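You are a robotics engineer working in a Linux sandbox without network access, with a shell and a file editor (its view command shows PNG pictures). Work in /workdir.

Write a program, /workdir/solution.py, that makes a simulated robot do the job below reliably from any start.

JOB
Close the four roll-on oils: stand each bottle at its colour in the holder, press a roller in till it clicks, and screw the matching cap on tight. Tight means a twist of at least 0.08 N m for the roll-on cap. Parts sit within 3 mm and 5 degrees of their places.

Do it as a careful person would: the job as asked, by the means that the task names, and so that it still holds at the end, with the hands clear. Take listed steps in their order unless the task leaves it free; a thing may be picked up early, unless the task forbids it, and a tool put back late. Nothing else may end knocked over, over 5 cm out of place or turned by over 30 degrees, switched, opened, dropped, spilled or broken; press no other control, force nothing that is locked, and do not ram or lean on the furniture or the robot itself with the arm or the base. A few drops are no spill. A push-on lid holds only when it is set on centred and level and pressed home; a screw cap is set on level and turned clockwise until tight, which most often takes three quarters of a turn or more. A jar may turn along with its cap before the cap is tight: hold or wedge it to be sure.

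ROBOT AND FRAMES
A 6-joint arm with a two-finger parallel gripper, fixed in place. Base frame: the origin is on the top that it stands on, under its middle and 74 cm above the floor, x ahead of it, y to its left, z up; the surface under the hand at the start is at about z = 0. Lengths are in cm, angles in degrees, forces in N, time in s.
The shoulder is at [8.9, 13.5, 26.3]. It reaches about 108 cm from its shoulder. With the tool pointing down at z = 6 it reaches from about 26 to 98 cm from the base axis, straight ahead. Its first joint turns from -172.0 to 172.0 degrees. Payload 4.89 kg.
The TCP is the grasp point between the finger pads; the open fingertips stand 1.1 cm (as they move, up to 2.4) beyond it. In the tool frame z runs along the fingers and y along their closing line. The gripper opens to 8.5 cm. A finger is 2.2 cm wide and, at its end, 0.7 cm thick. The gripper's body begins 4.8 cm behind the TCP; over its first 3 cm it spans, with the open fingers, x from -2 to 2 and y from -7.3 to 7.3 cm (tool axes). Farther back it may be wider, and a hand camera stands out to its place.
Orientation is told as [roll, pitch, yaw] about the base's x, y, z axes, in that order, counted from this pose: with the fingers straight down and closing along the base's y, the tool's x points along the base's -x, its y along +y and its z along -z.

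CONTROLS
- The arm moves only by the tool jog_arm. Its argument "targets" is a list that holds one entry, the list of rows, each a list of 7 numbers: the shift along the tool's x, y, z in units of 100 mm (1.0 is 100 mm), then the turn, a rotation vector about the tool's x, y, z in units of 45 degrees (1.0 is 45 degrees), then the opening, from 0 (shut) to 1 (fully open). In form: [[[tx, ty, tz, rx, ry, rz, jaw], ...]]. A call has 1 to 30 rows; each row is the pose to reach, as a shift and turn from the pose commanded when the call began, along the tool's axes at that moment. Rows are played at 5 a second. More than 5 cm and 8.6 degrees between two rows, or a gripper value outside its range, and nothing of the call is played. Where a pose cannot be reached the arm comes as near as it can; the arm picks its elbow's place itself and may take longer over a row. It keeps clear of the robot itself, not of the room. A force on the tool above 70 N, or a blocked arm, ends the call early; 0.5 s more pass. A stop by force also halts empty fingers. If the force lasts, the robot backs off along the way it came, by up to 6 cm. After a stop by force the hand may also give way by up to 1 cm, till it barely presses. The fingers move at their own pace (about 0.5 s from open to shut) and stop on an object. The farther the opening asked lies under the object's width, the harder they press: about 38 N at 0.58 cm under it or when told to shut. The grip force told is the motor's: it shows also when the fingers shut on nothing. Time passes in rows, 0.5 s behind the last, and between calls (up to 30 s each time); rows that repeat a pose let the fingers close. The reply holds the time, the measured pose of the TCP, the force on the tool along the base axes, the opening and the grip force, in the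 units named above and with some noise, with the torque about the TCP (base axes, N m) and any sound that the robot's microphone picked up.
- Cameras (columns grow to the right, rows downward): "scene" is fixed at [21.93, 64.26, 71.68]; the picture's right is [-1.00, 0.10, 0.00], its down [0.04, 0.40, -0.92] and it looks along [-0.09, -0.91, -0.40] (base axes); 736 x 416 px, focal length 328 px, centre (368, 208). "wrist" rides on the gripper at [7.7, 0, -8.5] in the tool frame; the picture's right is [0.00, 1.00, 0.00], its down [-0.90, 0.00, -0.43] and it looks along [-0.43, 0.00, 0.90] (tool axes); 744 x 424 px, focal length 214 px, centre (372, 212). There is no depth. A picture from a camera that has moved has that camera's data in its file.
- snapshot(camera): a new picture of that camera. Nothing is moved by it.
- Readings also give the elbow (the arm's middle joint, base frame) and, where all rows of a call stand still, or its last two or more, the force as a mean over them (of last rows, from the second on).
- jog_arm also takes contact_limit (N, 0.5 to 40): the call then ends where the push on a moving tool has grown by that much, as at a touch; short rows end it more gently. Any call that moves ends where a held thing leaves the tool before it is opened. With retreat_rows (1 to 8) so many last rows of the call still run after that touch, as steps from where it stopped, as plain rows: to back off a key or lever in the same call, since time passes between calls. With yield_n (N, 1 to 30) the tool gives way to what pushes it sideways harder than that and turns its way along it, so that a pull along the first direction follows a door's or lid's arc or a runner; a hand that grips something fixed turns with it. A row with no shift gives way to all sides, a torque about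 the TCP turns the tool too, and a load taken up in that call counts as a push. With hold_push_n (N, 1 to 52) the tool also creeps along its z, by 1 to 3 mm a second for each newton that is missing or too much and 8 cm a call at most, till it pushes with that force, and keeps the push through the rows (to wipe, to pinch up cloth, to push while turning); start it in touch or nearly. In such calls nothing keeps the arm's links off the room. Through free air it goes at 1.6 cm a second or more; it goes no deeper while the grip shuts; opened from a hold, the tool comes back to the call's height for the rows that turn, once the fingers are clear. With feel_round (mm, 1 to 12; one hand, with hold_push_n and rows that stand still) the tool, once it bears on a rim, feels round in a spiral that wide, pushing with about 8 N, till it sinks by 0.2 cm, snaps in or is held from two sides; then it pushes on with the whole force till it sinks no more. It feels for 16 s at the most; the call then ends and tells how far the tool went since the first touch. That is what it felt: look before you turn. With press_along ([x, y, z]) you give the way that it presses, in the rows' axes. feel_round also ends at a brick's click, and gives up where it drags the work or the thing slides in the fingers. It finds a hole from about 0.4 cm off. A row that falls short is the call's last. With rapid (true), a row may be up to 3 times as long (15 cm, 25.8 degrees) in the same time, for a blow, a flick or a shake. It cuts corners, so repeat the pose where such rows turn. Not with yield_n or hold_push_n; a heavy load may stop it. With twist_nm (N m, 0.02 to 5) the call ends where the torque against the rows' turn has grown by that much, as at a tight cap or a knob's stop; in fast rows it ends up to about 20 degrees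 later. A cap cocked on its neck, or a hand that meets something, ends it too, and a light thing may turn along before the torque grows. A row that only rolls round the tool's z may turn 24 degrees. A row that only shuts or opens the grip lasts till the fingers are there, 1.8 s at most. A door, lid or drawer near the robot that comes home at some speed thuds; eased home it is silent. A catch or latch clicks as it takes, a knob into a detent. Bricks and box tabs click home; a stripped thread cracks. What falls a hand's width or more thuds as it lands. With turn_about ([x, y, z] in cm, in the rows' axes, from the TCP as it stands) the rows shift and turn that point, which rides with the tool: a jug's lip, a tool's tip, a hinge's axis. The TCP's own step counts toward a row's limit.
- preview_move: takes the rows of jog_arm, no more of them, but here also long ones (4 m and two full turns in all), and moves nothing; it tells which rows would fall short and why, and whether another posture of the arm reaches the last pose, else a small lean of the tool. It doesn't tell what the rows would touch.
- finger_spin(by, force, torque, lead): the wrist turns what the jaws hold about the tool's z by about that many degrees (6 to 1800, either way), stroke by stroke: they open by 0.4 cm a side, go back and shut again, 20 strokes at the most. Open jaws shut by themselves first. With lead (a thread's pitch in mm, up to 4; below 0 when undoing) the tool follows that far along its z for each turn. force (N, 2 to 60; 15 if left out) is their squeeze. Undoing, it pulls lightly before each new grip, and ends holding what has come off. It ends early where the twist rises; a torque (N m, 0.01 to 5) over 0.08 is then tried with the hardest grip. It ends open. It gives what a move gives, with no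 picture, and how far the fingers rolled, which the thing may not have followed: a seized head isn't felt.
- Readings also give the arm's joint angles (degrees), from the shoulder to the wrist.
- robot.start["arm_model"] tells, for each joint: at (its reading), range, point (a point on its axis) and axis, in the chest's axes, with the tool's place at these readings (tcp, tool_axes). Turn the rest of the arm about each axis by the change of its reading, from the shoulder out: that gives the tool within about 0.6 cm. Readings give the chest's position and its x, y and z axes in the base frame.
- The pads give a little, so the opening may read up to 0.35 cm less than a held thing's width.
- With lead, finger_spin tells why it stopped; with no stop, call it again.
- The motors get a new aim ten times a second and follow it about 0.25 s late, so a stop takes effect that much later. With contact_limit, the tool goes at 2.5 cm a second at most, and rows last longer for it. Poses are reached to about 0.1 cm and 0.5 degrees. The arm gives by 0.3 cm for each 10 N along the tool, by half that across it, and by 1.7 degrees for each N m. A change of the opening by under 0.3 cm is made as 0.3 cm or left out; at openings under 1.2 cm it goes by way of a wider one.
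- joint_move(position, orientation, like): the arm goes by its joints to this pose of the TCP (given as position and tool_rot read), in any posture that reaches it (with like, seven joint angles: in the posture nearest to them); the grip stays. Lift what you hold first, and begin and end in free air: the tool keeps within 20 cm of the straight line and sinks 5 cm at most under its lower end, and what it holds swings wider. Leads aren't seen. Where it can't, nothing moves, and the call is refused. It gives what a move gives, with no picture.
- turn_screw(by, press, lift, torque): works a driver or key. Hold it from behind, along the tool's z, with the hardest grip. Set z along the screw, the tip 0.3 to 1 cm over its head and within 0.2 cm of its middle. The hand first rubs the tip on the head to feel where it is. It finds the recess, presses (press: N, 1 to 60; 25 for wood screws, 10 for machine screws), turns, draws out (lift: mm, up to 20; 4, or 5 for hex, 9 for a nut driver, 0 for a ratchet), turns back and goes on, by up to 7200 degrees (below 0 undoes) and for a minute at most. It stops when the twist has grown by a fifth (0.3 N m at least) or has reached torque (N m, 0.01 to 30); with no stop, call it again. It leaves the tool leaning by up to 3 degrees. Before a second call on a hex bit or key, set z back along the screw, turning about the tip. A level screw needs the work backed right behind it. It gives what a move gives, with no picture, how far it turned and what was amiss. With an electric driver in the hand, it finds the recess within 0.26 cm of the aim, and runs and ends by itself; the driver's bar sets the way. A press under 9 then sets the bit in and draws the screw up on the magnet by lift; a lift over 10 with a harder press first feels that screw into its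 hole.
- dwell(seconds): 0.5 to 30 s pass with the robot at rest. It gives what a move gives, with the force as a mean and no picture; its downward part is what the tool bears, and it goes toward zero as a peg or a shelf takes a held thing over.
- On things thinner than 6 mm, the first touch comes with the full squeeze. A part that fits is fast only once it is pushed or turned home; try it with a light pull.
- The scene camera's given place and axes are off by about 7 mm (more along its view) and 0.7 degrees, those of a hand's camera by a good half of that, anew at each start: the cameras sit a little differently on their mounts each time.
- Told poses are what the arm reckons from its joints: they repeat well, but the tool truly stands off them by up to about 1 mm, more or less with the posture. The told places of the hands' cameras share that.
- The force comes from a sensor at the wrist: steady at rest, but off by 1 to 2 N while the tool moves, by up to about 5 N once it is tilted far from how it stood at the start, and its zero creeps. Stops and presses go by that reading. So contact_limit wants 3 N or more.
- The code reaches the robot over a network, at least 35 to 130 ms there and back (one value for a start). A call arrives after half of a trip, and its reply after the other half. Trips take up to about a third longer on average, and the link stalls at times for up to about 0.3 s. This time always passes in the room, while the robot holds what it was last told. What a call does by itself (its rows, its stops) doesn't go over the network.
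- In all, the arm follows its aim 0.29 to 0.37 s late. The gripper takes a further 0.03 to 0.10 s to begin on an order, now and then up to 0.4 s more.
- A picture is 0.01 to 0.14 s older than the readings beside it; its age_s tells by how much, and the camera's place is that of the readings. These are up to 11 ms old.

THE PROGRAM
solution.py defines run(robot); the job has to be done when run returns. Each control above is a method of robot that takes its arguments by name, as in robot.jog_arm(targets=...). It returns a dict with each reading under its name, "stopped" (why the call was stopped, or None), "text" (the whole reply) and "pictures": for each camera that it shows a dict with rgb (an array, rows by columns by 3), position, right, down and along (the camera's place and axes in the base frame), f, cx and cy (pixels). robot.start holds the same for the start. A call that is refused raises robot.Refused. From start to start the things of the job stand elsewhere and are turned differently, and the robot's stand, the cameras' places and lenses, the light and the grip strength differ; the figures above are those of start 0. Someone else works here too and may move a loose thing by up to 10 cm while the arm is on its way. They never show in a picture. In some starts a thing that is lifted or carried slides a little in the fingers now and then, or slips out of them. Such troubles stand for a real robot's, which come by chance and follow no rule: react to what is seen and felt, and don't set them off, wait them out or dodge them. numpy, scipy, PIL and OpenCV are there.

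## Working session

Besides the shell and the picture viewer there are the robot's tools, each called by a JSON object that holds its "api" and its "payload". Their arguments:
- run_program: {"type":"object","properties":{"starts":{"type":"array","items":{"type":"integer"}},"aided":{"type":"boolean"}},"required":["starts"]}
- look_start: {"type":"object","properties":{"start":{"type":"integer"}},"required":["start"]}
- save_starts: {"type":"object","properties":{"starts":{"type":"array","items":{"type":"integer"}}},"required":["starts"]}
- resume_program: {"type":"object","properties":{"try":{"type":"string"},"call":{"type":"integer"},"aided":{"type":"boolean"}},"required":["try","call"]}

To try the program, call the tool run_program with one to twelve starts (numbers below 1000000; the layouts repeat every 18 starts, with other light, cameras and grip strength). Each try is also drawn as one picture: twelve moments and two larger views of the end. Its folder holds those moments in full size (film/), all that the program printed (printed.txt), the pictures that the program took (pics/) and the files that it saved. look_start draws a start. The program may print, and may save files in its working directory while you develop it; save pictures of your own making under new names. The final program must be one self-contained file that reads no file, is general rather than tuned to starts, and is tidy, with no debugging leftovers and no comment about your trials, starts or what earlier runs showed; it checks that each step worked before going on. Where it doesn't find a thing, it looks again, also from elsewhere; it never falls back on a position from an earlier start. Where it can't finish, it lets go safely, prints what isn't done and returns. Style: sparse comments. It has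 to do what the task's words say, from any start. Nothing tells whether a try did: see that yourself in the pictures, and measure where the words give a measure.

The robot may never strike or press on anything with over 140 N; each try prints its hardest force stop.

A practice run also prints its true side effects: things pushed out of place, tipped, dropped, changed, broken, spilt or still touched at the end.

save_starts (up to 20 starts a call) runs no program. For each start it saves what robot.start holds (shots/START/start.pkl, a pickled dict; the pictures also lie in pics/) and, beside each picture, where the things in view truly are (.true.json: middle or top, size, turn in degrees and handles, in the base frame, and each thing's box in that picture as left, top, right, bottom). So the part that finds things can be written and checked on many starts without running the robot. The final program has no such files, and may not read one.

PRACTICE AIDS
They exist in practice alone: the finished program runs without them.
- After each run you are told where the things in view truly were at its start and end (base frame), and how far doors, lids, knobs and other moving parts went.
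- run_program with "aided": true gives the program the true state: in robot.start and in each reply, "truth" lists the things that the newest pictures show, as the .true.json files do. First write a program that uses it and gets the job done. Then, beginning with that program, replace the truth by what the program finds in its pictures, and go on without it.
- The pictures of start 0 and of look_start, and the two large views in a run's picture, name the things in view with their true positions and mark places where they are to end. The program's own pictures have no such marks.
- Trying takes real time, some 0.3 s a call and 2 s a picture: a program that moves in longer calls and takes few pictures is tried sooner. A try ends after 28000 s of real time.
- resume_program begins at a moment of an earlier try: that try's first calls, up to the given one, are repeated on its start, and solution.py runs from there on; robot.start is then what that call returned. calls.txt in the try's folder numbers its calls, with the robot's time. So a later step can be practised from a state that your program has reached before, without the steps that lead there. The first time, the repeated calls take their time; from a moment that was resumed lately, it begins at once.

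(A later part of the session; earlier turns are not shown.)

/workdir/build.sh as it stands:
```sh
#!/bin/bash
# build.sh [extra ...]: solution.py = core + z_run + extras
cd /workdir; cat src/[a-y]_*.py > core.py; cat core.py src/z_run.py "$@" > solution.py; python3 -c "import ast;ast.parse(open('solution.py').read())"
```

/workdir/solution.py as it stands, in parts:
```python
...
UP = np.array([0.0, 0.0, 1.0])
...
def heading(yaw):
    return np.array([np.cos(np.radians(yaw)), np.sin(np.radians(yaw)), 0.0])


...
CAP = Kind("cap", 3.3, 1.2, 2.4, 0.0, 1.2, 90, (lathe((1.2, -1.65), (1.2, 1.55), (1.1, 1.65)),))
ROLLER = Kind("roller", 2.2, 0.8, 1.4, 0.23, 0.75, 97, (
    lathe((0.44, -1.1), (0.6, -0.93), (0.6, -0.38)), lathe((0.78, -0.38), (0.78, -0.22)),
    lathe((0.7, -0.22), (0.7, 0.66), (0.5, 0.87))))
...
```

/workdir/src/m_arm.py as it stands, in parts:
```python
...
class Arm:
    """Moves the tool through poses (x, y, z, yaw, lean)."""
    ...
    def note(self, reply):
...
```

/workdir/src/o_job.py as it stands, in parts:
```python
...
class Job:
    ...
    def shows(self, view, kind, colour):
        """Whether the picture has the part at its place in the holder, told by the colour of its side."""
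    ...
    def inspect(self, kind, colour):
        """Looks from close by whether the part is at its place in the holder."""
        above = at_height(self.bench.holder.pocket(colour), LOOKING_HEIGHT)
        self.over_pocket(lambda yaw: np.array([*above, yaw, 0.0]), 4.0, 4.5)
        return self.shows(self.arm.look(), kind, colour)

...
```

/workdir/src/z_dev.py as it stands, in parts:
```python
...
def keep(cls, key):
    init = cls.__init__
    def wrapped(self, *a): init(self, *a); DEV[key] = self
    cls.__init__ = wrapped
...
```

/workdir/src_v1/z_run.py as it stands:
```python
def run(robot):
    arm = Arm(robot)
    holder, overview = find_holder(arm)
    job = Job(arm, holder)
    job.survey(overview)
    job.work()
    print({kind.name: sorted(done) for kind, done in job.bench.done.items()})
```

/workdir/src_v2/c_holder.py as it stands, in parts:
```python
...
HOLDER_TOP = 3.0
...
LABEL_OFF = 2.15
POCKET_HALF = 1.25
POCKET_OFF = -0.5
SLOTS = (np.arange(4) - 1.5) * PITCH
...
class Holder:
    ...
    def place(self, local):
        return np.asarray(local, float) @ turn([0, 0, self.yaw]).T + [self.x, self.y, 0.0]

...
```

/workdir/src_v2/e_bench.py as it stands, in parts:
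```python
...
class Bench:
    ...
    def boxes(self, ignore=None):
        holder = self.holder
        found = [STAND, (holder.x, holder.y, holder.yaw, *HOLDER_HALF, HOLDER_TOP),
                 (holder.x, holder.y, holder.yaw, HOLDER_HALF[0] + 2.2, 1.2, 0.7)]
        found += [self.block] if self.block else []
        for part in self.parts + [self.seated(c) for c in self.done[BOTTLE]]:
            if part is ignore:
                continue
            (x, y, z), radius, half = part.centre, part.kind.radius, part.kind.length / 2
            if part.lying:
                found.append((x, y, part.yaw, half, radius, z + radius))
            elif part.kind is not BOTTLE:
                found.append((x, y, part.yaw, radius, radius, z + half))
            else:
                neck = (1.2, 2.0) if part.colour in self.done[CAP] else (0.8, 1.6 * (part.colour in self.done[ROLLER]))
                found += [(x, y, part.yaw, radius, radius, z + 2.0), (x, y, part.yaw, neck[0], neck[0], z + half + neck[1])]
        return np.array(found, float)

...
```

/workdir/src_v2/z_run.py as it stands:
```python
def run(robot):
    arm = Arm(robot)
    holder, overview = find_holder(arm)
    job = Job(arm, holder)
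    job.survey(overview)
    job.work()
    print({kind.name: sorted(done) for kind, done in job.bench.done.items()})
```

```bash
cd /workdir && cat src/o_job.py src/z_run.py src/z_dev.py src/z_drop.py src/z_undo.py
```

```text
# ---------------------------------------------------------------- the job

HIGH = 32.0
PARKED = 24.0
LOOKING_HEIGHT = 13.8
# x and y in the holder's frame, and the hand's turn
LOOKOUTS = ((30, 0, 0), (15, 15, 0), (-10, 15, 0), (-27, 0, 0), (-10, -7, 60), (10, -7, 60), (42, 12, 0), (42, -10, 0),
            (25, 28, 0), (0, 30, 0), (-25, 22, 0), (-30, -12, -60), (0, -7, -90), (0, 6, 120), (26, -14, -60))
MOUTH = {BOTTLE: HOLDER_TOP, ROLLER: 7.6, CAP: 9.2}   # height of a part's foot as it starts to go in
ENTERED = {BOTTLE: 1.8, ROLLER: 7.3, CAP: 7.3}        # once it is surely in
HOME = {BOTTLE: POCKET_FLOOR, ROLLER: 6.9, CAP: 6.3}  # and once it is home
FLANGE = 7.75                                         # the top of a seated roller's flange
SIDE = {BOTTLE: (1.2, 3.7, 5.5), ROLLER: (0.7, 8.0, 8.5), CAP: (1.2, 8.7, 9.3)}   # radius and heights in sight at home
SIDE_STEPS = [radius * heading(angle) for radius, step in ((0.09, 60), (0.2, 45)) for angle in range(0, 361, step)]
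STEPS = {BOTTLE: "stand the {} bottle in the holder", ROLLER: "press a roller into the {} bottle",
         CAP: "screw the {} cap on"}
CAP_TORQUE = 0.12
THREAD_LEAD = 2.5
LEAST_TURN = 360
ATTEMPTS = 5


def find_holder(arm):
    """Looks for the holder from high up, first where the start's pictures hint at it; gives it and the picture."""
    start = arm.robot.start
    hints = [spot_holder(view) for view in (arm.view(start), View(start["pictures"]["scene"], np.zeros(6)))]
    places = [holder.place([0, 0, 0]) for rating, holder in sorted(hints, key=lambda h: -h[0]) if rating > 0.5]
    places += [arm.shoulder + 48 * heading(angle) for angle in (-35, -65, -85, 0, 35, 70)]
    arm.follow([arm.pose(at_height(arm.position, max(arm.position[2], HIGH)))])
    for place in places:
        for _ in range(3):
            yaw = arm.swing(place)
            pose = np.array([*at_height(place + 3 * heading(yaw), HIGH), yaw, 0.0])
            if not arm.can_follow([pose]) or arm.follow([pose]):
                break
            view = arm.look()
            rating, holder = spot_holder(view)
            if rating < 0.5:
                break
            if rating > 0.8 and apart(place, holder.place([0, 0, 0])) < 8:
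                return holder, view
            place = holder.place([0, 0, 0])
    raise Trouble("the holder is nowhere to be seen")


class Job:
    def __init__(self, arm, holder):
        self.arm = arm
        self.bench = Bench(holder, arm.robot.start["position"])
        self.hand = Hand(arm, self.bench)
        self.unseen = []                            # what the last whole search did not find
        self.turned = dict.fromkeys(COLOURS, 0.0)   # how far each cap is on its thread

    def survey(self, overview):
        """Maps the bench, and calibrates the hand camera on the holder."""
        arm, bench, hand = self.arm, self.bench, self.hand
        bench.card = spot_card([overview], bench.holder)
        wide = [hand.look_at(bench.holder.place([x, y, 0]), 22) for x, y in ((22, 6), (-2, 8), (-24, 6))]
        wide = [view for view in wide if view]
        bench.card = spot_card(wide + [overview], bench.holder)
        middle = bench.holder.place([0, 0.5, 0])
        square = wrap(bench.holder.yaw - arm.swing(middle), 90)
        for height in (11.5, 14.0, 17.0):
            close = [hand.look_at(middle, height, (square + t, square + t + 20, square + t - 20)) for t in (90, 0, -90)]
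            close = [view for view in close if view]
            if len(close) > 1:
                holder, mount, misfit = fit_holder(close + wide + [overview], bench.holder, np.zeros(6), calibrate=True)
                if misfit < 0.5 and np.linalg.norm(mount[3:]) < 2.5:
                    break
        else:
            raise Trouble("the holder can't be measured")
        bench.holder, arm.mount = holder, mount
        for view in wide + [overview]:
            view.set_mount(mount)
        bench.card = spot_card(wide + [overview], holder) or bench.card
        bench.block = spot_block(wide + [overview])
        bench.scan(wide)
        self.find_missing()
        bench.trodden += [p.centre for p in bench.parts] + list(holder.place(rectangle(0, 0, *HOLDER_HALF, 0)[0]))

    def search(self, found):
        """Looks round, first where something was last seen, until `found` says so."""
        bench, last = self.bench, self.bench.last_seen
        looks = [(bench.holder.place([x, y, 0]), 16, turned) for x, y, turned in LOOKOUTS]
        if last is not None:
            looks.sort(key=lambda look: apart(look[0], last))
            looks = [(last, 14, 0), (last, 20, 100), (last, 14, -100), *looks]
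        for look in looks:
            if found():
                return
            self.scan_from(*look)

    def scan_from(self, point, height, turned):
        if view := self.hand.look_at(point, height, (turned, turned + 40, turned - 40)):
            self.bench.scan([view])

    def find_missing(self):
        """Searches until each loose part has a known place, as any of them may be in the hand's way."""
        self.search(lambda: len(self.bench.missing()) <= len(self.unseen))
        self.unseen = self.bench.missing()

    def fetch(self, kind, colour):
        """Takes up the part, upright and from straight above; one that lies is first stood up on the table."""
        bench, hand = self.bench, self.hand
        for _ in range(16):
            self.search(lambda: bench.find(kind, colour))
            if not (parts := bench.find(kind, colour)):
                raise Hopeless(f"no {kind.name} for the {colour} oil is to be seen")
            part = max(parts, key=self.readiness)
            if part.upright and (grip := hand.best_grip(part, plumb=True)[0]):
                if hand.pick(part, grip):
                    return
            elif self.can_tip(part):
                grip, tilt = tipping_grip(part)
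                if hand.pick(part, grip):
                    held = hand.carried()
                    hand.put(resting(held, held.centre, held.yaw, tilt))
            elif grip := hand.best_grip(part)[0]:
                if hand.pick(part, grip):
                    self.set_aside()
            else:
                bench.lose(part)
                raise Hopeless(f"no room to take the {part}")
        raise Trouble(f"the {kind.name} for the {colour} oil won't stand up")

    def can_tip(self, part):
        if part.upright or self.bench.level(part.centre) > 0 or not self.bench.on_table(part.centre, 0.0):
            return False
        outward = abs(wrap(part.yaw - self.arm.swing(part.centre))) < 60
        return outward and self.hand.tipping_room(part, self.bench.boxes(part)) > (0.2 if part.laid else 1.5)

    def readiness(self, part):
        return 4 * part.upright + 2 * self.can_tip(part) + max(self.hand.best_grip(part)[1], -9)

    def set_aside(self):
        """Puts the held part down in a free place, in the attitude of rest that is nearest."""
        part = self.hand.carried()
        tilt = min((0.0, part.kind.lying_tilt, 180.0), key=lambda t: abs(t - part.tilt))
        for _ in range(5):
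            with suppress(NoWay):
                return self.hand.put(self.hand.free_spot(tilt))
        raise Trouble(f"no way to put the {part} down")

    def over_pocket(self, pose_at, gap, lowest, load=None):
        """Goes to the pose, of those square to the holder, that has most room."""
        boxes = self.bench.boxes()
        poses = [pose_at(self.bench.holder.yaw + turned) for turned in (-90, 0, 180, 90)]
        for pose in sorted(poses, key=lambda p: -min(self.hand.room(p, gap, boxes, load), 0.5)):
            with suppress(NoWay):
                return self.hand.go(pose, None if load else gap, lowest)
        raise Trouble("no way to the holder")

    def line_up(self, place, height, yaw):
        """Brings the held part's foot to this height, truly over the place."""
        hand, arm = self.hand, self.arm
        if hand.lower(carrying_pose(hand.load, resting(hand.load, place, yaw, 0.0, height))):
            return
        for _ in range(3):
            error = at_height(place - hand.carried().foot, 0)
            if np.linalg.norm(error) < 0.025:
                break
            hand.move(arm.pose(arm.position + error))

    def bring(self, colour):
        """Carries the held part to just over its pocket or bottle."""
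        arm, load, holder = self.arm, self.hand.load, self.bench.holder
        kind, place = load.kind, holder.pocket(colour)
        above = MOUTH[kind] + SAG + 1.0
        self.over_pocket(lambda yaw: carrying_pose(load, resting(load, place, yaw, 0.0, above)),
                         arm.gap, above - HOME[kind], load)
        yaw = arm.yaw - wrap(arm.yaw - holder.yaw, 90)
        self.line_up(place, MOUTH[kind] + 0.25, yaw)
        if kind is CAP:
            self.line_up(place, FLANGE + 0.25, yaw)

    def bears_within(self, limit):
        """Lowers the held part till it bears; tells whether its foot is then under the limit."""
        hand = self.hand
        deepest = raised(self.arm.pose(), HOME[hand.load.kind] - 0.8 - hand.carried().foot[2])
        if not self.clicked() and not hand.lower(deepest, step=0.3):
            raise Trouble(f"nothing bears the {hand.load}")
        return self.clicked() or hand.carried().foot[2] < limit

    def sink(self):
        """Lowers the held part into place, feeling for the way in where it bears too soon."""
        arm, hand, kind = self.arm, self.hand, self.hand.load.kind
        aim = arm.position
        if self.bears_within(HOME[kind] + 0.25 if kind is BOTTLE else ENTERED[kind]):
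            return
        if hand.carried().foot[2] > MOUTH[kind] + 0.5:
            raise Trouble(f"the {hand.load} bears too soon; it may have slid in the fingers")
        arm.stay(10, hold_push_n=8, feel_round=3)
        hand.check_grip()
        self.ease_off()
        for step in SIDE_STEPS:
            if self.bears_within(ENTERED[kind]):
                return
            height = arm.position[2] + 0.35
            hand.move(arm.pose(at_height(arm.position, height)), arm.pose(at_height(aim + step, height)))
        raise Trouble(f"the {hand.load} does not go in")

    def clicked(self):
        """Whether the held part is a roller that has been heard to click here."""
        return self.hand.load.kind is ROLLER and any(apart(p, self.arm.position) < 2 for p in self.arm.clicks)

    def ease_off(self):
        self.arm.stay(6, hold_push_n=1.5)

    def stand_bottle(self, colour):
        self.hand.release()
        if not self.inspect(BOTTLE, colour):
            raise Trouble(f"the {colour} bottle is not in its pocket")

    def press_roller(self, retaken):
        """Presses till it clicks. One that doesn't is left to be squared, or taken away if it has been."""
        for force in (28, 40):
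            self.arm.stay(8, hold_push_n=force)
            if clicked := self.clicked():
                break
        self.ease_off()
        if clicked or not retaken:
            self.hand.release()
        if not clicked:
            raise Trouble("the roller did not click")

    def screw_cap(self, colour):
        """Turns the cap till it is tight. One that binds short of its thread's end is turned back and left on."""
        arm, hand = self.arm, self.hand
        arm.stay(5, hold_push_n=4)
        hand.check_grip()
        hand.load = None
        rolled, stopped = arm.spin(900, THREAD_LEAD, torque=CAP_TORQUE)
        turned = self.turned[colour] + rolled
        tight = "torque" in stopped and turned > LEAST_TURN
        if stopped and not tight:
            turned -= arm.spin(-turned - 90, THREAD_LEAD)[0]
            if arm.gap < CAP.width + 0.2:
                self.ease_off()
        self.turned[colour] = max(turned, 0.0) if stopped else 0.0
        arm.stay(2, jaw=CAP.width + PLAY)
        hand.move(raised(arm.pose(), 3.5), step=1.5)
        if not tight:
            raise Trouble(f"the {colour} cap did not come tight")

    def shows(self, view, kind, colour):
        """Whether the picture has the part at its place in the holder, told by the colour of its side."""
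        holder, (radius, low, high) = self.bench.holder, SIDE[kind]
        foot = holder.pocket(colour)
        toward = bearing(view.position - foot)
        side = [foot + radius * heading(toward + a) + z * UP for a in range(-30, 31, 15) for z in np.linspace(low, high, 4)]
        label = holder.place([[SLOTS[holder.colours.index(colour)] + x, LABEL_OFF, HOLDER_TOP] for x in (-1.6, 0, 1.6)])
        own, full = (np.median(sample(view.map(colour), p) / (sample(view.map("white"), p) + 1))
                     for p in (view.project(side), view.project(label)))
        if kind is ROLLER:
            return own < 0.33 * full and self.shows(view, BOTTLE, colour)
        return own > 0.45 * full

    def inspect(self, kind, colour):
        """Looks from close by whether the part is at its place in the holder."""
        above = at_height(self.bench.holder.pocket(colour), LOOKING_HEIGHT)
        self.over_pocket(lambda yaw: np.array([*above, yaw, 0.0]), 4.0, 4.5)
        return self.shows(self.arm.look(), kind, colour)

    def found_at_place(self, kind, colour):
        """The part, if it is seen and felt to stand loosely at its place in the holder."""
        arm, holder = self.arm, self.bench.holder
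        if not self.inspect(kind, colour):
            return None
        above = arm.pose()
        arm.stay(4, jaw=0.0)
        touched = self.hand.lower(arm.pose(at_height(above, HOME[kind] + kind.length - 0.25 + TIP)), 3.0, 0.2)
        centre = at_height(holder.pocket(colour), arm.position[2] - TIP - kind.length / 2)
        self.hand.move(above, step=1.5)
        return Part(kind, "white" if kind is ROLLER else colour, centre, holder.yaw) if touched else None

    def retake(self, part):
        """Grips the part under the hand, first from the other two sides to square it."""
        arm, hand = self.arm, self.hand
        facing = arm.yaw - wrap(arm.yaw - part.yaw, 90)
        for yaw in (facing + np.copysign(90, arm.swing(part.centre) - facing), facing):
            if hand.load:
                hand.release()
            grip = Grip(yaw - part.yaw)
            arm.jaw = grip.gap(part)
            hand.move(arm.pose(at_height(part.centre, LOOKING_HEIGHT)))
            hand.move(np.array([*at_height(part.centre, LOOKING_HEIGHT), yaw, 0.0]))
            hand.lower(grip.pose(part), limit=6.0)
            hand.close_on(part, grip)

    def fit(self, kind, colour, found=None):
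        if found:
            self.retake(found)
        else:
            self.fetch(kind, colour)
            self.bring(colour)
        self.sink()
        if kind is BOTTLE:
            self.stand_bottle(colour)
        elif kind is ROLLER:
            self.press_roller(bool(found))
        else:
            self.screw_cap(colour)
        self.bench.done[kind].add(colour)
        self.hand.barred.clear()

    def recover(self):
        """Gets the hand clear and empty."""
        arm, hand = self.arm, self.hand
        if not hand.load:
            arm.stay(2, jaw=max(arm.jaw, 3.0))
        arm.follow([raised(arm.pose(), max(15.0 - arm.position[2], 4.0))], step=1.5)
        with suppress(Trouble, arm.robot.Refused):
            hand.check_grip()
            if hand.load:
                self.set_aside()
        if hand.load:
            hand.let_go()

    def fit_all(self, kind, colours):
        """Fits this kind of part to these oils, the easiest first."""
        bench, failures, mishap = self.bench, dict.fromkeys(colours, 0), None
        while left := [c for c in colours if c not in bench.done[kind] and failures[c] < ATTEMPTS]:
            colour = mishap[0] if mishap else left[0]
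            try:
                found = self.found_at_place(kind, colour) if mishap else None
                if not found:
                    if mishap:
                        self.scan_from(mishap[1], 16, 0)
                    self.find_missing()
                    colour = max(left, key=lambda c: self.ease(kind, c) - failures[c])
                self.fit(kind, colour, found)
                mishap = None
            except (Trouble, self.arm.robot.Refused) as trouble:
                print(f"Trying again: {trouble}.")
                failures[colour] += ATTEMPTS / 2 if isinstance(trouble, Hopeless) else 1
                mishap = (colour, self.arm.position - 6 * self.arm.axes[:, 2]) if failures[colour] < ATTEMPTS else None
                self.recover()

    def ease(self, kind, colour):
        return max(map(self.readiness, self.bench.find(kind, colour)), default=-9)

    def review(self):
        """Looks over the whole row, and takes back what no longer holds."""
        holder, done = self.bench.holder, self.bench.done
        middle = holder.place([0, 0, 0])
        square = holder.yaw - 90 - self.arm.swing(middle)
        view = self.hand.look_at(middle + 5 * heading(holder.yaw + 90), 17, (square, square + 30, square - 30))
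        for kind, colour in itertools.product((BOTTLE, CAP), COLOURS):
            if colour in done[kind] and not (view and self.shows(view, kind, colour)) and not self.inspect(kind, colour):
                done[kind].remove(colour)

    def undone(self):
        return [(kind, colour) for kind in STEPS for colour in COLOURS if colour not in self.bench.done[kind]]

    def work(self):
        for _ in range(2):
            ready = COLOURS
            for kind in STEPS:
                self.fit_all(kind, ready)
                ready = [colour for colour in ready if colour in self.bench.done[kind]]
            self.review()
            if not self.undone():
                return


def run(robot):
    arm, job = Arm(robot), None
    try:
        holder, overview = find_holder(arm)
        job = Job(arm, holder)
        job.survey(overview)
        job.work()
    except Exception as error:
        print(f"Stopping: {error}.")
        if job:
            with suppress(Exception):
                job.recover()
    with suppress(robot.Refused):
        arm.follow([raised(arm.pose(), max(PARKED - arm.position[2], 1.0))])
    for kind, colour in job.undone() if job else itertools.product(STEPS, COLOURS):
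        print(f"Not done: {STEPS[kind].format(colour)}.")
    if job and not job.undone():
        print("All four oils are closed.")
import pickle, time, traceback
KIND={'roll-on bottle':BOTTLE,'roll-on cap':CAP,'roller fitment':ROLLER}
DEV = dict(truth=[], shots=[], depth=0, stack=[], job=None, calls=0)
def f2(v): return '[' + ' '.join('%.2f' % x for x in v) + ']'
def desc(p):
    if isinstance(p, Part): return '%s%s y%.0f t%.0f r%.2f' % (p, f2(p.centre), p.yaw, p.tilt, p.rating)
    if isinstance(p, Kind): return p.name
    if isinstance(p, np.ndarray): return f2(p)
    if isinstance(p, View): return 'view'
    if isinstance(p, float): return '%.2f' % p
    if isinstance(p, Grip): return 'Grip(%.0f,%.0f,%.1f)' % (p.turned, p.lean, p.play)
    return str(p)[:60]
def vs_truth(p):
    T = [t for t in DEV['truth'] or [] if KIND.get(t['name']) is p.kind]
    if not T: return ''
    t = min(T, key=lambda t: np.linalg.norm(t['centre'] - p.centre))
    return ' TRUE-est %s tilt %s' % (f2(t['centre'] - p.centre), t['tilt'])
TRACE = open('trace.txt', 'w')
def log(*a): TRACE.write('  ' * DEV['depth'] + ' '.join(map(str, a)) + '\n'); TRACE.flush()
class Proxy:
    def __init__(self, robot): self._r = robot; self.start = robot.start; self.Refused = robot.Refused
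    def __getattr__(self, name):
        def call(**kw):
            r = getattr(self._r, name)(**kw); DEV['calls'] += 1
            job = DEV['job']
            if name == 'snapshot':
                DEV['truth'] = r.get('truth'); arm = DEV['arm']
                load = job and job.hand.load
                DEV['shots'].append(dict(call=DEV['calls'], tag='/'.join(DEV['stack']), pic={k: v for k, v in r['pictures'][kw['camera']].items() if k != 'rgb'}, truth=r.get('truth'), mount=arm.mount.copy(),
                    reply={k: v for k, v in arm.reply.items() if k not in ('pictures', 'truth')}, camera=arm.camera, load=load and (load.kind.name, load.colour, load.centre, load.yaw, load.tilt)))
                log('#%d look' % DEV['calls'], ('held ' + desc(job.hand.carried()) + vs_truth(job.hand.carried())) if load else '')
            elif name == 'preview_move':
                if 'short' in r['text']: log('#%d preview' % DEV['calls'], r['text'][:150])
            elif r['stopped'] or r.get('heard') or name != 'jog_arm' or 'hold_push_n' in kw:
                extra = [l for l in r['text'].split('\n') if not l.startswith(('time_s', 'position', 'tool_rot', 'ft_f', 'wrist_t', 'finger_', 'joint', 'elbow', 'chest', 'stopped'))]
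                log('#%d' % DEV['calls'], name, {k: v for k, v in kw.items() if k != 'targets'}, r['position'], r['ft_force'], r['finger_gap'], str(r['stopped'])[:70], extra)
            return r
        return call
def trace(cls, name):
    fn = getattr(cls, name)
    def wrapped(self, *a, **k):
        log('>', name, *[desc(x) for x in a if not callable(x)]); DEV['depth'] += 1; DEV['stack'].append(name)
        try:
            r = fn(self, *a, **k)
            if r is not None and not isinstance(r, View): log('=', desc(r) + (vs_truth(r) if isinstance(r, Part) else ''))
            hand = DEV['job'].hand
            if name == 'survey':
                b = DEV['job'].bench; log(b.holder, f2(hand.arm.mount), b.card, b.block)
                for p in b.parts: log(desc(p))
            if name in ('line_up', 'bears_within') and hand.load: log('foot', f2(hand.carried().foot), 'lean %.2f' % hand.arm.lean)
            if name == 'close_on': log('gap', hand.arm.gap, 'force', hand.arm.reply['finger_force'], 'load', desc(hand.load))
            return r
        except Exception as e:
            if name == 'fit' or not isinstance(e, Trouble): log('!!', DEV['calls'], repr(e) if isinstance(e, Trouble) else traceback.format_exc())
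            raise
        finally: DEV['depth'] -= 1; DEV['stack'].pop()
    setattr(cls, name, wrapped)
for n in 'survey fit bring line_up sink bears_within press_roller screw_cap inspect found_at_place retake recover set_aside review'.split(): trace(Job, n)
for n in 'hover pick close_on put look_at'.split(): trace(Hand, n)
def keep(cls, key):
    init = cls.__init__
    def wrapped(self, *a): init(self, *a); DEV[key] = self
    cls.__init__ = wrapped
keep(Arm, 'arm'); keep(Job, 'job')
real_run = run
def run(robot):
    t0 = time.process_time(); real_run(Proxy(robot)); job, arm = DEV['job'], DEV['arm']
    pickle.dump(dict(shots=DEV['shots'], holder=job and (job.bench.holder.x, job.bench.holder.y, job.bench.holder.yaw, job.bench.holder.colours)), open('shots.pkl', 'wb'))
    print('END time', arm.reply['time_s'], 'cpu %.0f' % (time.process_time() - t0), 'calls', DEV['calls'], 'pics', len(DEV['shots']))
# practice only: lets go of the load in mid-air now and then
DROP = dict(rows=None, rng=None, left=4)
_close_on, _jog = Hand.close_on, Arm.jog
def close_on(self, part, grip):
    _close_on(self, part, grip)
    if DROP['rng'] is None: DROP['rng'] = np.random.default_rng(int(abs(self.arm.robot.start['pictures']['scene']['position'][0]) * 1000) + SEED)
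    rng = DROP['rng']
    DROP['rows'] = int(rng.integers(2, 42)) if DROP['left'] and rng.random() < 0.2 else None
def jog(self, rows, **options):
    job = DEV['job']
    if job and job.hand.load and DROP['rows'] is not None and set(options) <= {'contact_limit'}:
        k = DROP['rows']; DROP['rows'] -= len(rows)
        if k < len(rows) and not options:
            DROP['rows'] = None; DROP['left'] -= 1
            k = min(k, 23); wide = (self.gap + 0.7) / 8.5
            rows = rows[:k] + [r[:6] + [wide] for r in rows[k:k + 2]]
            rows += [rows[-1]] * 2 + [rows[-1][:6] + [self.jaw / 8.5]] * 3
            _jog(self, rows); log('DROPPED', desc(job.hand.carried())); print('drop', desc(job.hand.carried()))
            return 'the held thing left the tool'
        if DROP['rows'] < 0: DROP['rows'] = 0
    return _jog(self, rows, **options)
Hand.close_on, Arm.jog = close_on, jog
SEED = 0
# practice only: treats the first cap as if it had bound early
_spin = Arm.spin; UNDO = dict(n=0)
def spin(self, by, lead, **o):
    UNDO['n'] += 1
    if UNDO['n'] == 1: return _spin(self, 200, lead, **o)[0], 'torque'
    if UNDO['n'] == 4: return _spin(self, by, lead, **o)[0] / 3, 'torque'
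    return _spin(self, by, lead, **o)
Arm.spin = spin
```

```bash
cd /workdir && grep -n "!!" -B 32 -A 25 runs/018_start23/trace.txt | cut -c1-220; cat t28.py; ls runs/018_start23
```

```text
182-      = roller[54.95 -5.59 0.75] y27 t97 r0.91 TRUE-est [0.05 -0.01 -0.05] tilt 97
183-    > close_on roller[54.95 -5.59 0.75] y27 t97 r0.91 Grip(0,60,1.4)
184-      gap 1.32 force 31.8 load roller[-0.39 -0.00 2.49] y0 t37 r0.91
185-    = True
186-  > put roller[54.95 -5.63 1.10] y27 t0 r0.91
187-    #211 jog_arm {'contact_limit': 3.0} [53.33, -6.44, 2.92] [1.8, 0.3, 2.2] 1.32 stopped in row 10: the force on the tool changed by as much as was ask []
188-  > pick roller[54.95 -5.63 1.10] y27 t0 r0.91 Grip(-50,0,1.4)
189-    > hover roller[54.95 -5.63 1.10] y27 t0 r0.91 Grip(-50,0,1.4)
190-      #218 look 
191-      = roller[55.03 -5.55 1.10] y27 t0 r0.97 TRUE-est [0.07 0.05 0.00] tilt 0
192-    > close_on roller[55.03 -5.55 1.10] y27 t0 r0.97 Grip(-50,0,1.4)
193-      gap 1.36 force 31.4 load roller[-0.06 -0.00 2.26] y0 t0 r0.97
194-    = True
195-  > bring green
196-    > line_up [51.86 -24.03 0.00] 7.85 -89.98
197-      foot [51.88 -24.03 7.79] lean -0.20
198-  > sink
199-    > bears_within 7.30
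200-      #228 jog_arm {'contact_limit': 4.0} [51.9, -23.96, 10.38] [0.1, 0.5, 0.6] 1.36 stopped in row 5: the force on the tool changed by as much as was aske []
201-      = True
202-      foot [51.90 -24.03 7.02] lean -0.20
203-  > press_roller False
204-    #229 jog_arm {'hold_push_n': 28} [51.96, -24.02, 10.24] [-4.0, 3.4, 27.4] 1.36 None ['mean force: [-3.23, 3.11, 23.11]', 'heard: snap']
205-    #230 jog_arm {'hold_push_n': 1.5} [51.86, -23.96, 10.24] [0.6, -0.7, 0.5] 1.36 None ['mean force: [-0.18, 0.24, 5.3]']
206-> look_at [54.95 -5.63 1.10] 14 (0, 40, -40)
207-  #235 look 
208-> fit roller pink None
209-  > pick roller[39.48 -26.64 0.75] y274 t97 r0.94 Grip(0,30,0.7)
210-    > hover roller[39.48 -26.64 0.75] y274 t97 r0.94 Grip(0,30,0.7)
211-      #239 look 
212-      = roller[39.52 -26.59 0.75] y273 t97 r0.90 TRUE-est [-0.02 -0.01 0.05] tilt 97
213-    > close_on roller[39.52 -26.59 0.75] y273 t97 r0.90 Grip(0,30,0.7)
214:  !! 243 Trouble('the fingers shut to 0.0 cm instead of on the roller')
215-> recover
216-> found_at_place roller pink
217-  > inspect roller pink
218-    #248 look 
219-    = False
220-> look_at [39.83 -31.49 8.44] 16 (0, 40, -40)
221-  #251 look 
222-> fit roller purple None
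223-  > pick roller[39.52 -26.59 0.75] y273 t97 r0.90 Grip(0,30,0.7)
224-    > hover roller[39.52 -26.59 0.75] y273 t97 r0.90 Grip(0,30,0.7)
225-      #254 look 
226-      = roller[39.53 -26.53 0.75] y273 t97 r0.89 TRUE-est [0.07 0.03 -0.05] tilt 97
227-    > close_on roller[39.53 -26.53 0.75] y273 t97 r0.89 Grip(0,30,0.7)
228-      gap 1.32 force 30.5 load roller[0.49 0.00 2.57] y0 t67 r0.89
229-    = True
230-  > set_aside
231-    > put roller[33.95 -2.54 0.75] y-84 t97 r0.89
232-      #263 jog_arm {'contact_limit': 3.0} [34.16, -4.3, 2.75] [0.0, 0.6, -0.5] 1.32 stopped in row 10: the force on the tool changed by as much as was ask []
233-  > pick roller[33.95 -2.54 0.75] y-84 t97 r0.89 Grip(0,60,1.4)
234-    > hover roller[33.95 -2.54 0.75] y-84 t97 r0.89 Grip(0,60,1.4)
235-      #270 look 
236-      = roller[33.94 -2.58 0.75] y-81 t97 r0.89 TRUE-est [0.06 -0.02 -0.05] tilt 97
237-    > close_on roller[33.94 -2.58 0.75] y-81 t97 r0.89 Grip(0,60,1.4)
238-      gap 1.32 force 33.7 load roller[-0.44 -0.00 2.48] y0 t37 r0.89
239-    = True
from dev import *
import sys
ims=[]
for a in sys.argv[1:]:
    d,cs=a.split(':'); h,S=loadrun(d)
    for c in cs.split(','):
        c=min(S,key=lambda k:abs(k-int(c))); s=S[c]; ims.append(crop(s,(172,40,572,340),480,'%s #%d'%(d,c)))
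        print(d,c,s['reply']['position'],s['reply']['tool_rot'],[(t['name'][-6:],t['centre'],t['tilt']) for t in s['truth'] or [] if apart(t['centre'],s['reply']['position'])<14])
sheet(ims,3)
calls.txt
film
film.png
pics
printed.txt
shots.pkl
solution.py
trace.txt
```

```bash
cd /workdir && python3 t28.py 018_start23:239,251,254; sed -n 236,258p runs/018_start23/calls.txt | cut -c1-260
```

```text
018_start23 239 [39.62, -28.4, 6.83] [-0.3, 29.9, -85.5] [('bottle', [51.9, -24.0, 4.1], 0), ('bottle', [45.7, -24.0, 4.1], 0), ('itment', [45.7, -24.0, 8.0], 0), ('itment', [37.7, -22.6, 0.7], 97), ('itment', [51.9, -24.0, 8.0], 0), ('itment', [39.5, -26.6, 0.8], 97), (' block', [30.5, -27.0, 0.9], 0)]
018_start23 251 [42.18, -35.53, 15.95] [0.2, -0.4, -59.6] [('bottle', [45.7, -24.0, 4.1], 0), ('itment', [45.7, -24.0, 8.0], 0), ('itment', [37.7, -22.6, 0.7], 97), ('itment', [39.6, -26.5, 0.7], 97), ('eaflet', [45.5, -47.6, 13.3], 0)]
018_start23 254 [39.65, -28.37, 6.87] [-0.1, 30.1, -86.8] [('bottle', [51.9, -24.0, 4.1], 0), ('bottle', [45.7, -24.0, 4.1], 0), ('itment', [45.7, -24.0, 8.0], 0), ('itment', [37.7, -22.6, 0.7], 97), ('itment', [51.9, -24.0, 8.0], 0), ('itment', [39.6, -26.5, 0.7], 97), (' block', [30.5, -27.0, 0.9], 0)]
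236 381.8 s preview_move
237 384.9 s jog_arm
238 387.7 s jog_arm
239 387.8 s snapshot
240 389.0 s jog_arm
241 391.7 s jog_arm
242 394.0 s jog_arm
243 395.7 s jog_arm
244 397.0 s jog_arm
245 399.5 s jog_arm
246 399.6 s preview_move
247 401.5 s jog_arm
248 401.6 s snapshot
249 401.7 s preview_move
250 403.6 s jog_arm
251 403.7 s snapshot
252 405.4 s preview_move
253 407.6 s jog_arm
254 407.7 s snapshot
255 408.9 s jog_arm
256 411.7 s jog_arm
257 413.4 s jog_arm
258 414.9 s jog_arm
```

View /workdir/tmp/a.png

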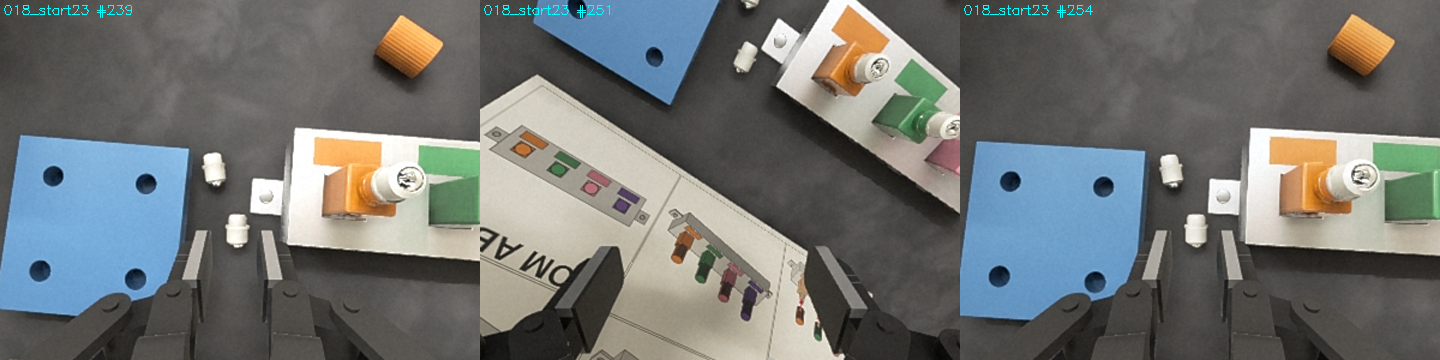

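```bash
cd /workdir && rm -rf src_v3 && cp -r src src_v3 && ./build.sh && awk 'length>120{print FILENAME": "FNR": "length}' src/[a-y]_*.py src/z_run.py; python3 -m pyflakes solution.py 2>&1 | head; python3 - <<'E'
import ast,re,collections
s=open('solution.py').read()
t=ast.parse(s)
names=set()
for n in ast.walk(t):
    if isinstance(n,(ast.FunctionDef,ast.ClassDef)): names.add(n.name)
    if isinstance(n,ast.Name) and isinstance(n.ctx,ast.Store): names.add(n.id)
    if isinstance(n,ast.Attribute) and isinstance(n.ctx,ast.Store): names.add(n.attr)
    if isinstance(n,ast.arg): names.add(n.arg)
print([n for n in names if len(re.findall(r'\b%s\b'%n,s))<2])
print(len(s.splitlines()), len(s))
E
grep -n "\.reply" solution.py
```

```text
src/e_bench.py: 137: 124
src/o_job.py: 250: 124
src/o_job.py: 349: 121
python3.13: No module named pyflakes
['POCKET_HALF', 'run', '__str__']
1570 74679
803:        self.reply = reply
```

```bash
cd /workdir && python3 - <<'E'
import re
def sub(f,a,b):
    s=open(f).read(); assert s.count(a)==1,(f,a,s.count(a)); open(f,'w').write(s.replace(a,b))
sub('src/c_holder.py','POCKET_HALF = 1.25\n','')
sub('src/m_arm.py','        self.reply = reply\n','')
sub('src/e_bench.py','''                neck = (1.2, 2.0) if part.colour in self.done[CAP] else (0.8, 1.6 * (part.colour in self.done[ROLLER]))
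                found += [(x, y, part.yaw, radius, radius, z + 2.0), (x, y, part.yaw, neck[0], neck[0], z + half + neck[1])]
''','''                neck, more = (0.8, 1.6) if part.colour in self.done[ROLLER] else (0.8, 0.0)
                neck, more = (CAP.radius, 2.0) if part.colour in self.done[CAP] else (neck, more)
                found += [(x, y, part.yaw, radius, radius, z + 2.0), (x, y, part.yaw, neck, neck, z + half + more)]
''')
sub('src/o_job.py','''        side = [foot + radius * heading(toward + a) + z * UP for a in range(-30, 31, 15) for z in np.linspace(low, high, 4)]
        label = holder.place([[SLOTS[holder.colours.index(colour)] + x, LABEL_OFF, HOLDER_TOP] for x in (-1.6, 0, 1.6)])
''','''        side = [foot + radius * heading(toward + angle) + z * UP
                for angle in range(-30, 31, 15) for z in np.linspace(low, high, 4)]
        slot = SLOTS[holder.colours.index(colour)]
        label = holder.place([[slot + x, LABEL_OFF, HOLDER_TOP] for x in (-1.6, 0, 1.6)])
''')
sub('src/o_job.py','''            if colour in done[kind] and not (view and self.shows(view, kind, colour)) and not self.inspect(kind, colour):
                done[kind].remove(colour)
''','''            if colour in done[kind] and not ((view and self.shows(view, kind, colour)) or self.inspect(kind, colour)):
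                done[kind].remove(colour)
''')
sub('src/z_dev.py',"keep(Arm, 'arm');","_note = Arm.note\ndef note(self, reply): self.reply = reply; return _note(self, reply)\nArm.note = note\nkeep(Arm, 'arm');")
import glob
for f in sorted(glob.glob('src/[a-y]_*.py')):
    s=open(f).read().rstrip('\n')+'\n\n\n'; open(f,'w').write(s)
E
./build.sh; awk 'length>120{print FILENAME": "FNR": "length}' solution.py; grep -n -B3 -A2 "^# -----" solution.py | head -70; tail -25 solution.py; python3 -c "import pycodestyle" 2>&1
```

```text
55-    return turn([0, 0, yaw]) @ turn([0, lean, 0]) @ TOOL_DOWN
56-
57-
58:# ---------------------------------------------------------------- pictures
59-
60-class View:
--
166-    return steps[best] + 0.5 * shift, peak / 2
167-
168-
169:# ---------------------------------------------------------------- the holder
170-
171-HOLDER_HALF = (12.5, 3.5)
--
283-    return Holder(*state[:3], holder.colours), state[3:9], np.median(errors) if len(errors) > 60 else np.inf
284-
285-
286:# ---------------------------------------------------------------- the loose parts
287-
288-def lathe(*profile):
--
532-    return max(part, *others, key=lambda p: p.rating + 0.08 * p.upright)
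533-
534-
535:# ---------------------------------------------------------------- the bench and what is in the way
536-
537-CARD_HALF, CARD_HEIGHT, CARD_DEPTH = 21.0, 26.5, 19.3
--
741-                    explained |= silhouette(view, part, 0, explained.shape, 3)
742-
743-
744:# ---------------------------------------------------------------- the arm
745-
746-FULL_GAP = 8.5
--
902-        return self.view(self.robot.snapshot(camera="wrist"))
903-
904-
905:# ---------------------------------------------------------------- looking, picking and putting
906-
907-TIP = 2.4                                          # fingertips beyond the TCP, nearly shut
--
1186-        return best[1]
1187-
1188-
1189:# ---------------------------------------------------------------- the job
1190-
1191-HIGH = 32.0
            self.review()
            if not self.undone():
                return




def run(robot):
    arm, job = Arm(robot), None
    try:
        holder, overview = find_holder(arm)
        job = Job(arm, holder)
        job.survey(overview)
        job.work()
    except Exception as error:
        print(f"Stopping: {error}.")
        if job:
            with suppress(Exception):
                job.recover()
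    with suppress(robot.Refused):
        arm.follow([raised(arm.pose(), max(PARKED - arm.position[2], 1.0))])
    for kind, colour in job.undone() if job else itertools.product(STEPS, COLOURS):
        print(f"Not done: {STEPS[kind].format(colour)}.")
    if job and not job.undone():
        print("All four oils are closed.")
Traceback (most recent call last):
  File "<string>", line 1, in <module>
    import pycodestyle
ModuleNotFoundError: No module named 'pycodestyle'
```

```bash
cd /workdir && python3 - <<'E'
s=open('src/z_run.py').read().lstrip('\n'); open('src/z_run.py','w').write(s)
E
./build.sh src/z_dev.py src/z_undo.py && tail -5 solution.py
```

```text
    UNDO['n'] += 1
    if UNDO['n'] == 1: return _spin(self, 200, lead, **o)[0], 'torque'
    if UNDO['n'] == 4: return _spin(self, by, lead, **o)[0] / 3, 'torque'
    return _spin(self, by, lead, **o)
Arm.spin = spin
```

{"api": "run_program", "payload": {"starts": [20], "aided": true}}

```text
start 20: the program ran to its end; ended at 1509 s after 635 calls; force stops 0; side effects: none; picture: runs/019_start20/film.png
truly, at the start (base frame, cm): roll-on bottle middle [75.3, -23.3, 3.5], turned 169.0 degrees; roll-on bottle middle [64.5, -35.1, 3.5], turned -87.0 degrees; roll-on bottle middle [57.9, -12.6, 3.5], turned 103.0 degrees; roll-on bottle middle [82.5, -35.4, 3.5], turned 60.0 degrees; roller fitment middle [55.5, -34.5, 0.7], turned 97.0 degrees; roll-on cap middle [27.4, -21.8, 1.2], turned 70.0 degrees; roller fitment middle [17.5, -35.0, 0.7], turned -25.0 degrees; roll-on cap middle [66.8, -25.9, 1.7], turned 154.0 degrees; roller fitment middle [45.4, -34.9, 0.7], turned -163.0 degrees; roll-on cap middle [41.5, -16.8, 1.2], turned -128.0 degrees; roller fitment middle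 [35.8, -19.3, 0.7], turned -20.0 degrees; roll-on cap middle [53.5, -20.2, 1.2], turned -151.0 degrees; roller block middle [25.5, -32.0, 0.9], turned 180.0 degrees; roll-on leaflet middle [47.3, -55.8, 13.3], turned 178.0 degrees
truly, at the end (base frame, cm): roll-on bottle middle [59.3, -29.0, 4.1], turned 92.0 degrees; roll-on bottle middle [53.1, -29.0, 4.1], turned -179.0 degrees; roll-on bottle middle [46.9, -29.0, 4.1], turned 2.0 degrees; roll-on bottle middle [40.7, -29.0, 4.1], turned 1.0 degrees; roll-on cap middle [59.3, -29.0, 7.9], turned -10.0 degrees; roll-on cap middle [53.1, -29.0, 7.9], turned -103.0 degrees; roll-on cap middle [46.9, -29.0, 7.9], turned -41.0 degrees; roll-on cap middle [40.7, -29.0, 7.9], turned 107.0 degrees; roll-on leaflet middle [47.3, -55.8, 13.3], turned 178.0 degrees; roller block middle [25.5, -32.0, 0.9], turned 180.0 degrees
Trying again: the pink cap did not come tight.
Trying again: the green cap did not come tight.
Trying again: the green cap did not come tight.
Trying again: the green cap did not come tight.
All four oils are closed.
END time 1509.4 cpu 15 calls 635 pics 45
```

```bash
cd /workdir && grep -n "finger_spin\|!!\|> fit cap\|> retake" runs/019_start20/trace.txt | cut -c1-330
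```

```text
259:> fit cap pink None
279:    #337 finger_spin {'by': 200, 'force': 15, 'lead': 2.5, 'torque': 0.12} [53.23, -29.01, 10.18] [0.3, 0.7, 0.1] 3.52 None ['mean force: [0.18, 0.67, 0.01]', 'fingers rolled: 200.0', 'strokes: 3']
280:    #338 finger_spin {'by': -290.0, 'force': 15, 'lead': -2.5} [53.14, -29.02, 10.82] [0.6, 1.0, 0.0] 2.32 it has come off its thread and is still held ['fingers rolled: -220.0', 'strokes: 2']
282:  !! 341 Trouble('the pink cap did not come tight')
290:> fit cap pink pink cap[53.11 -29.03 8.36] y0 t0 r0.00
291:  > retake pink cap[53.11 -29.03 8.36] y0 t0 r0.00
303:    #362 finger_spin {'by': 900, 'force': 15, 'lead': 2.5, 'torque': 0.12} [53.1, -29.04, 9.86] [0.6, 1.1, 0.5] 3.6 the twist at the wrist rose to the torque asked for ['mean force: [0.51, 1.16, 0.52]', 'fingers rolled: 547.0', 'strokes: 6']
304:> fit cap green None
343:    #417 finger_spin {'by': 900, 'force': 15, 'lead': 2.5, 'torque': 0.12} [46.93, -28.96, 9.94] [0.1, 0.6, 0.1] 3.52 the twist at the wrist rose to the torque asked for ['mean force: [0.23, 0.66, 0.1]', 'fingers rolled: 516.0', 'strokes: 6']
344:    #418 finger_spin {'by': -262.0, 'force': 15, 'lead': -2.5} [46.86, -29.01, 10.22] [0.9, 0.3, 0.9] 3.52 None ['mean force: [0.9, 0.43, 0.76]', 'fingers rolled: -262.0', 'strokes: 4']
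345:  !! 420 Trouble('the green cap did not come tight')
353:> fit cap green green cap[46.91 -29.03 8.13] y0 t0 r0.00
354:  > retake green cap[46.91 -29.03 8.13] y0 t0 r0.00
366:    #441 finger_spin {'by': 900, 'force': 15, 'lead': 2.5, 'torque': 0.12} [46.89, -28.93, 9.96] [-0.2, 1.2, -0.1] 3.6 the twist at the wrist rose to the torque asked for ['mean force: [-0.04, 1.02, -0.02]', 'fingers rolled: 238.0', 'strokes: 4']
367:    #442 finger_spin {'by': -328.0, 'force': 15, 'lead': -2.5} [46.93, -29.05, 10.25] [0.8, 0.8, 0.4] 3.52 None ['mean force: [0.73, 0.89, 0.34]', 'fingers rolled: -328.0', 'strokes: 4']
368:  !! 444 Trouble('the green cap did not come tight')
376:> fit cap green green cap[46.91 -29.03 8.17] y0 t0 r0.00
377:  > retake green cap[46.91 -29.03 8.17] y0 t0 r0.00
389:    #465 finger_spin {'by': 900, 'force': 15, 'lead': 2.5, 'torque': 0.12} [46.9, -29.0, 9.97] [0.3, 0.5, -0.1] 3.56 the twist at the wrist rose to the torque asked for ['mean force: [0.26, 0.46, -0.1]', 'fingers rolled: 315.0', 'strokes: 5']
390:    #466 finger_spin {'by': -405.0, 'force': 15, 'lead': -2.5} [46.91, -28.99, 10.37] [0.5, 0.7, 0.3] 3.56 None ['mean force: [0.38, 0.8, 0.22]', 'fingers rolled: -405.0', 'strokes: 5']
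391:  !! 468 Trouble('the green cap did not come tight')
399:> fit cap green green cap[46.91 -29.03 8.25] y0 t0 r0.00
400:  > retake green cap[46.91 -29.03 8.25] y0 t0 r0.00
412:    #489 finger_spin {'by': 900, 'force': 15, 'lead': 2.5, 'torque': 0.12} [46.94, -29.01, 9.91] [1.0, 0.7, 0.3] 3.6 the twist at the wrist rose to the torque asked for ['mean force: [1.12, 0.49, 0.13]', 'fingers rolled: 392.0', 'strokes: 5']
413:> fit cap purple None
452:    #540 finger_spin {'by': 900, 'force': 15, 'lead': 2.5, 'torque': 0.12} [59.33, -28.96, 9.94] [0.6, 0.3, 0.3] 3.56 the twist at the wrist rose to the torque asked for ['mean force: [0.5, 0.31, 0.18]', 'fingers rolled: 536.0', 'strokes: 6']
453:> fit cap orange None
519:    #629 finger_spin {'by': 900, 'force': 15, 'lead': 2.5, 'torque': 0.12} [40.69, -29.07, 9.87] [0.9, 0.6, 0.4] 3.56 the twist at the wrist rose to the torque asked for ['mean force: [0.89, 0.46, 0.43]', 'fingers rolled: 531.0', 'strokes: 6']
```

```bash
cd /workdir && sed -i 's/^SEED = .*/SEED = 5/' src/z_drop.py && ./build.sh src/z_dev.py src/z_drop.py
```

```text
(no output)
```

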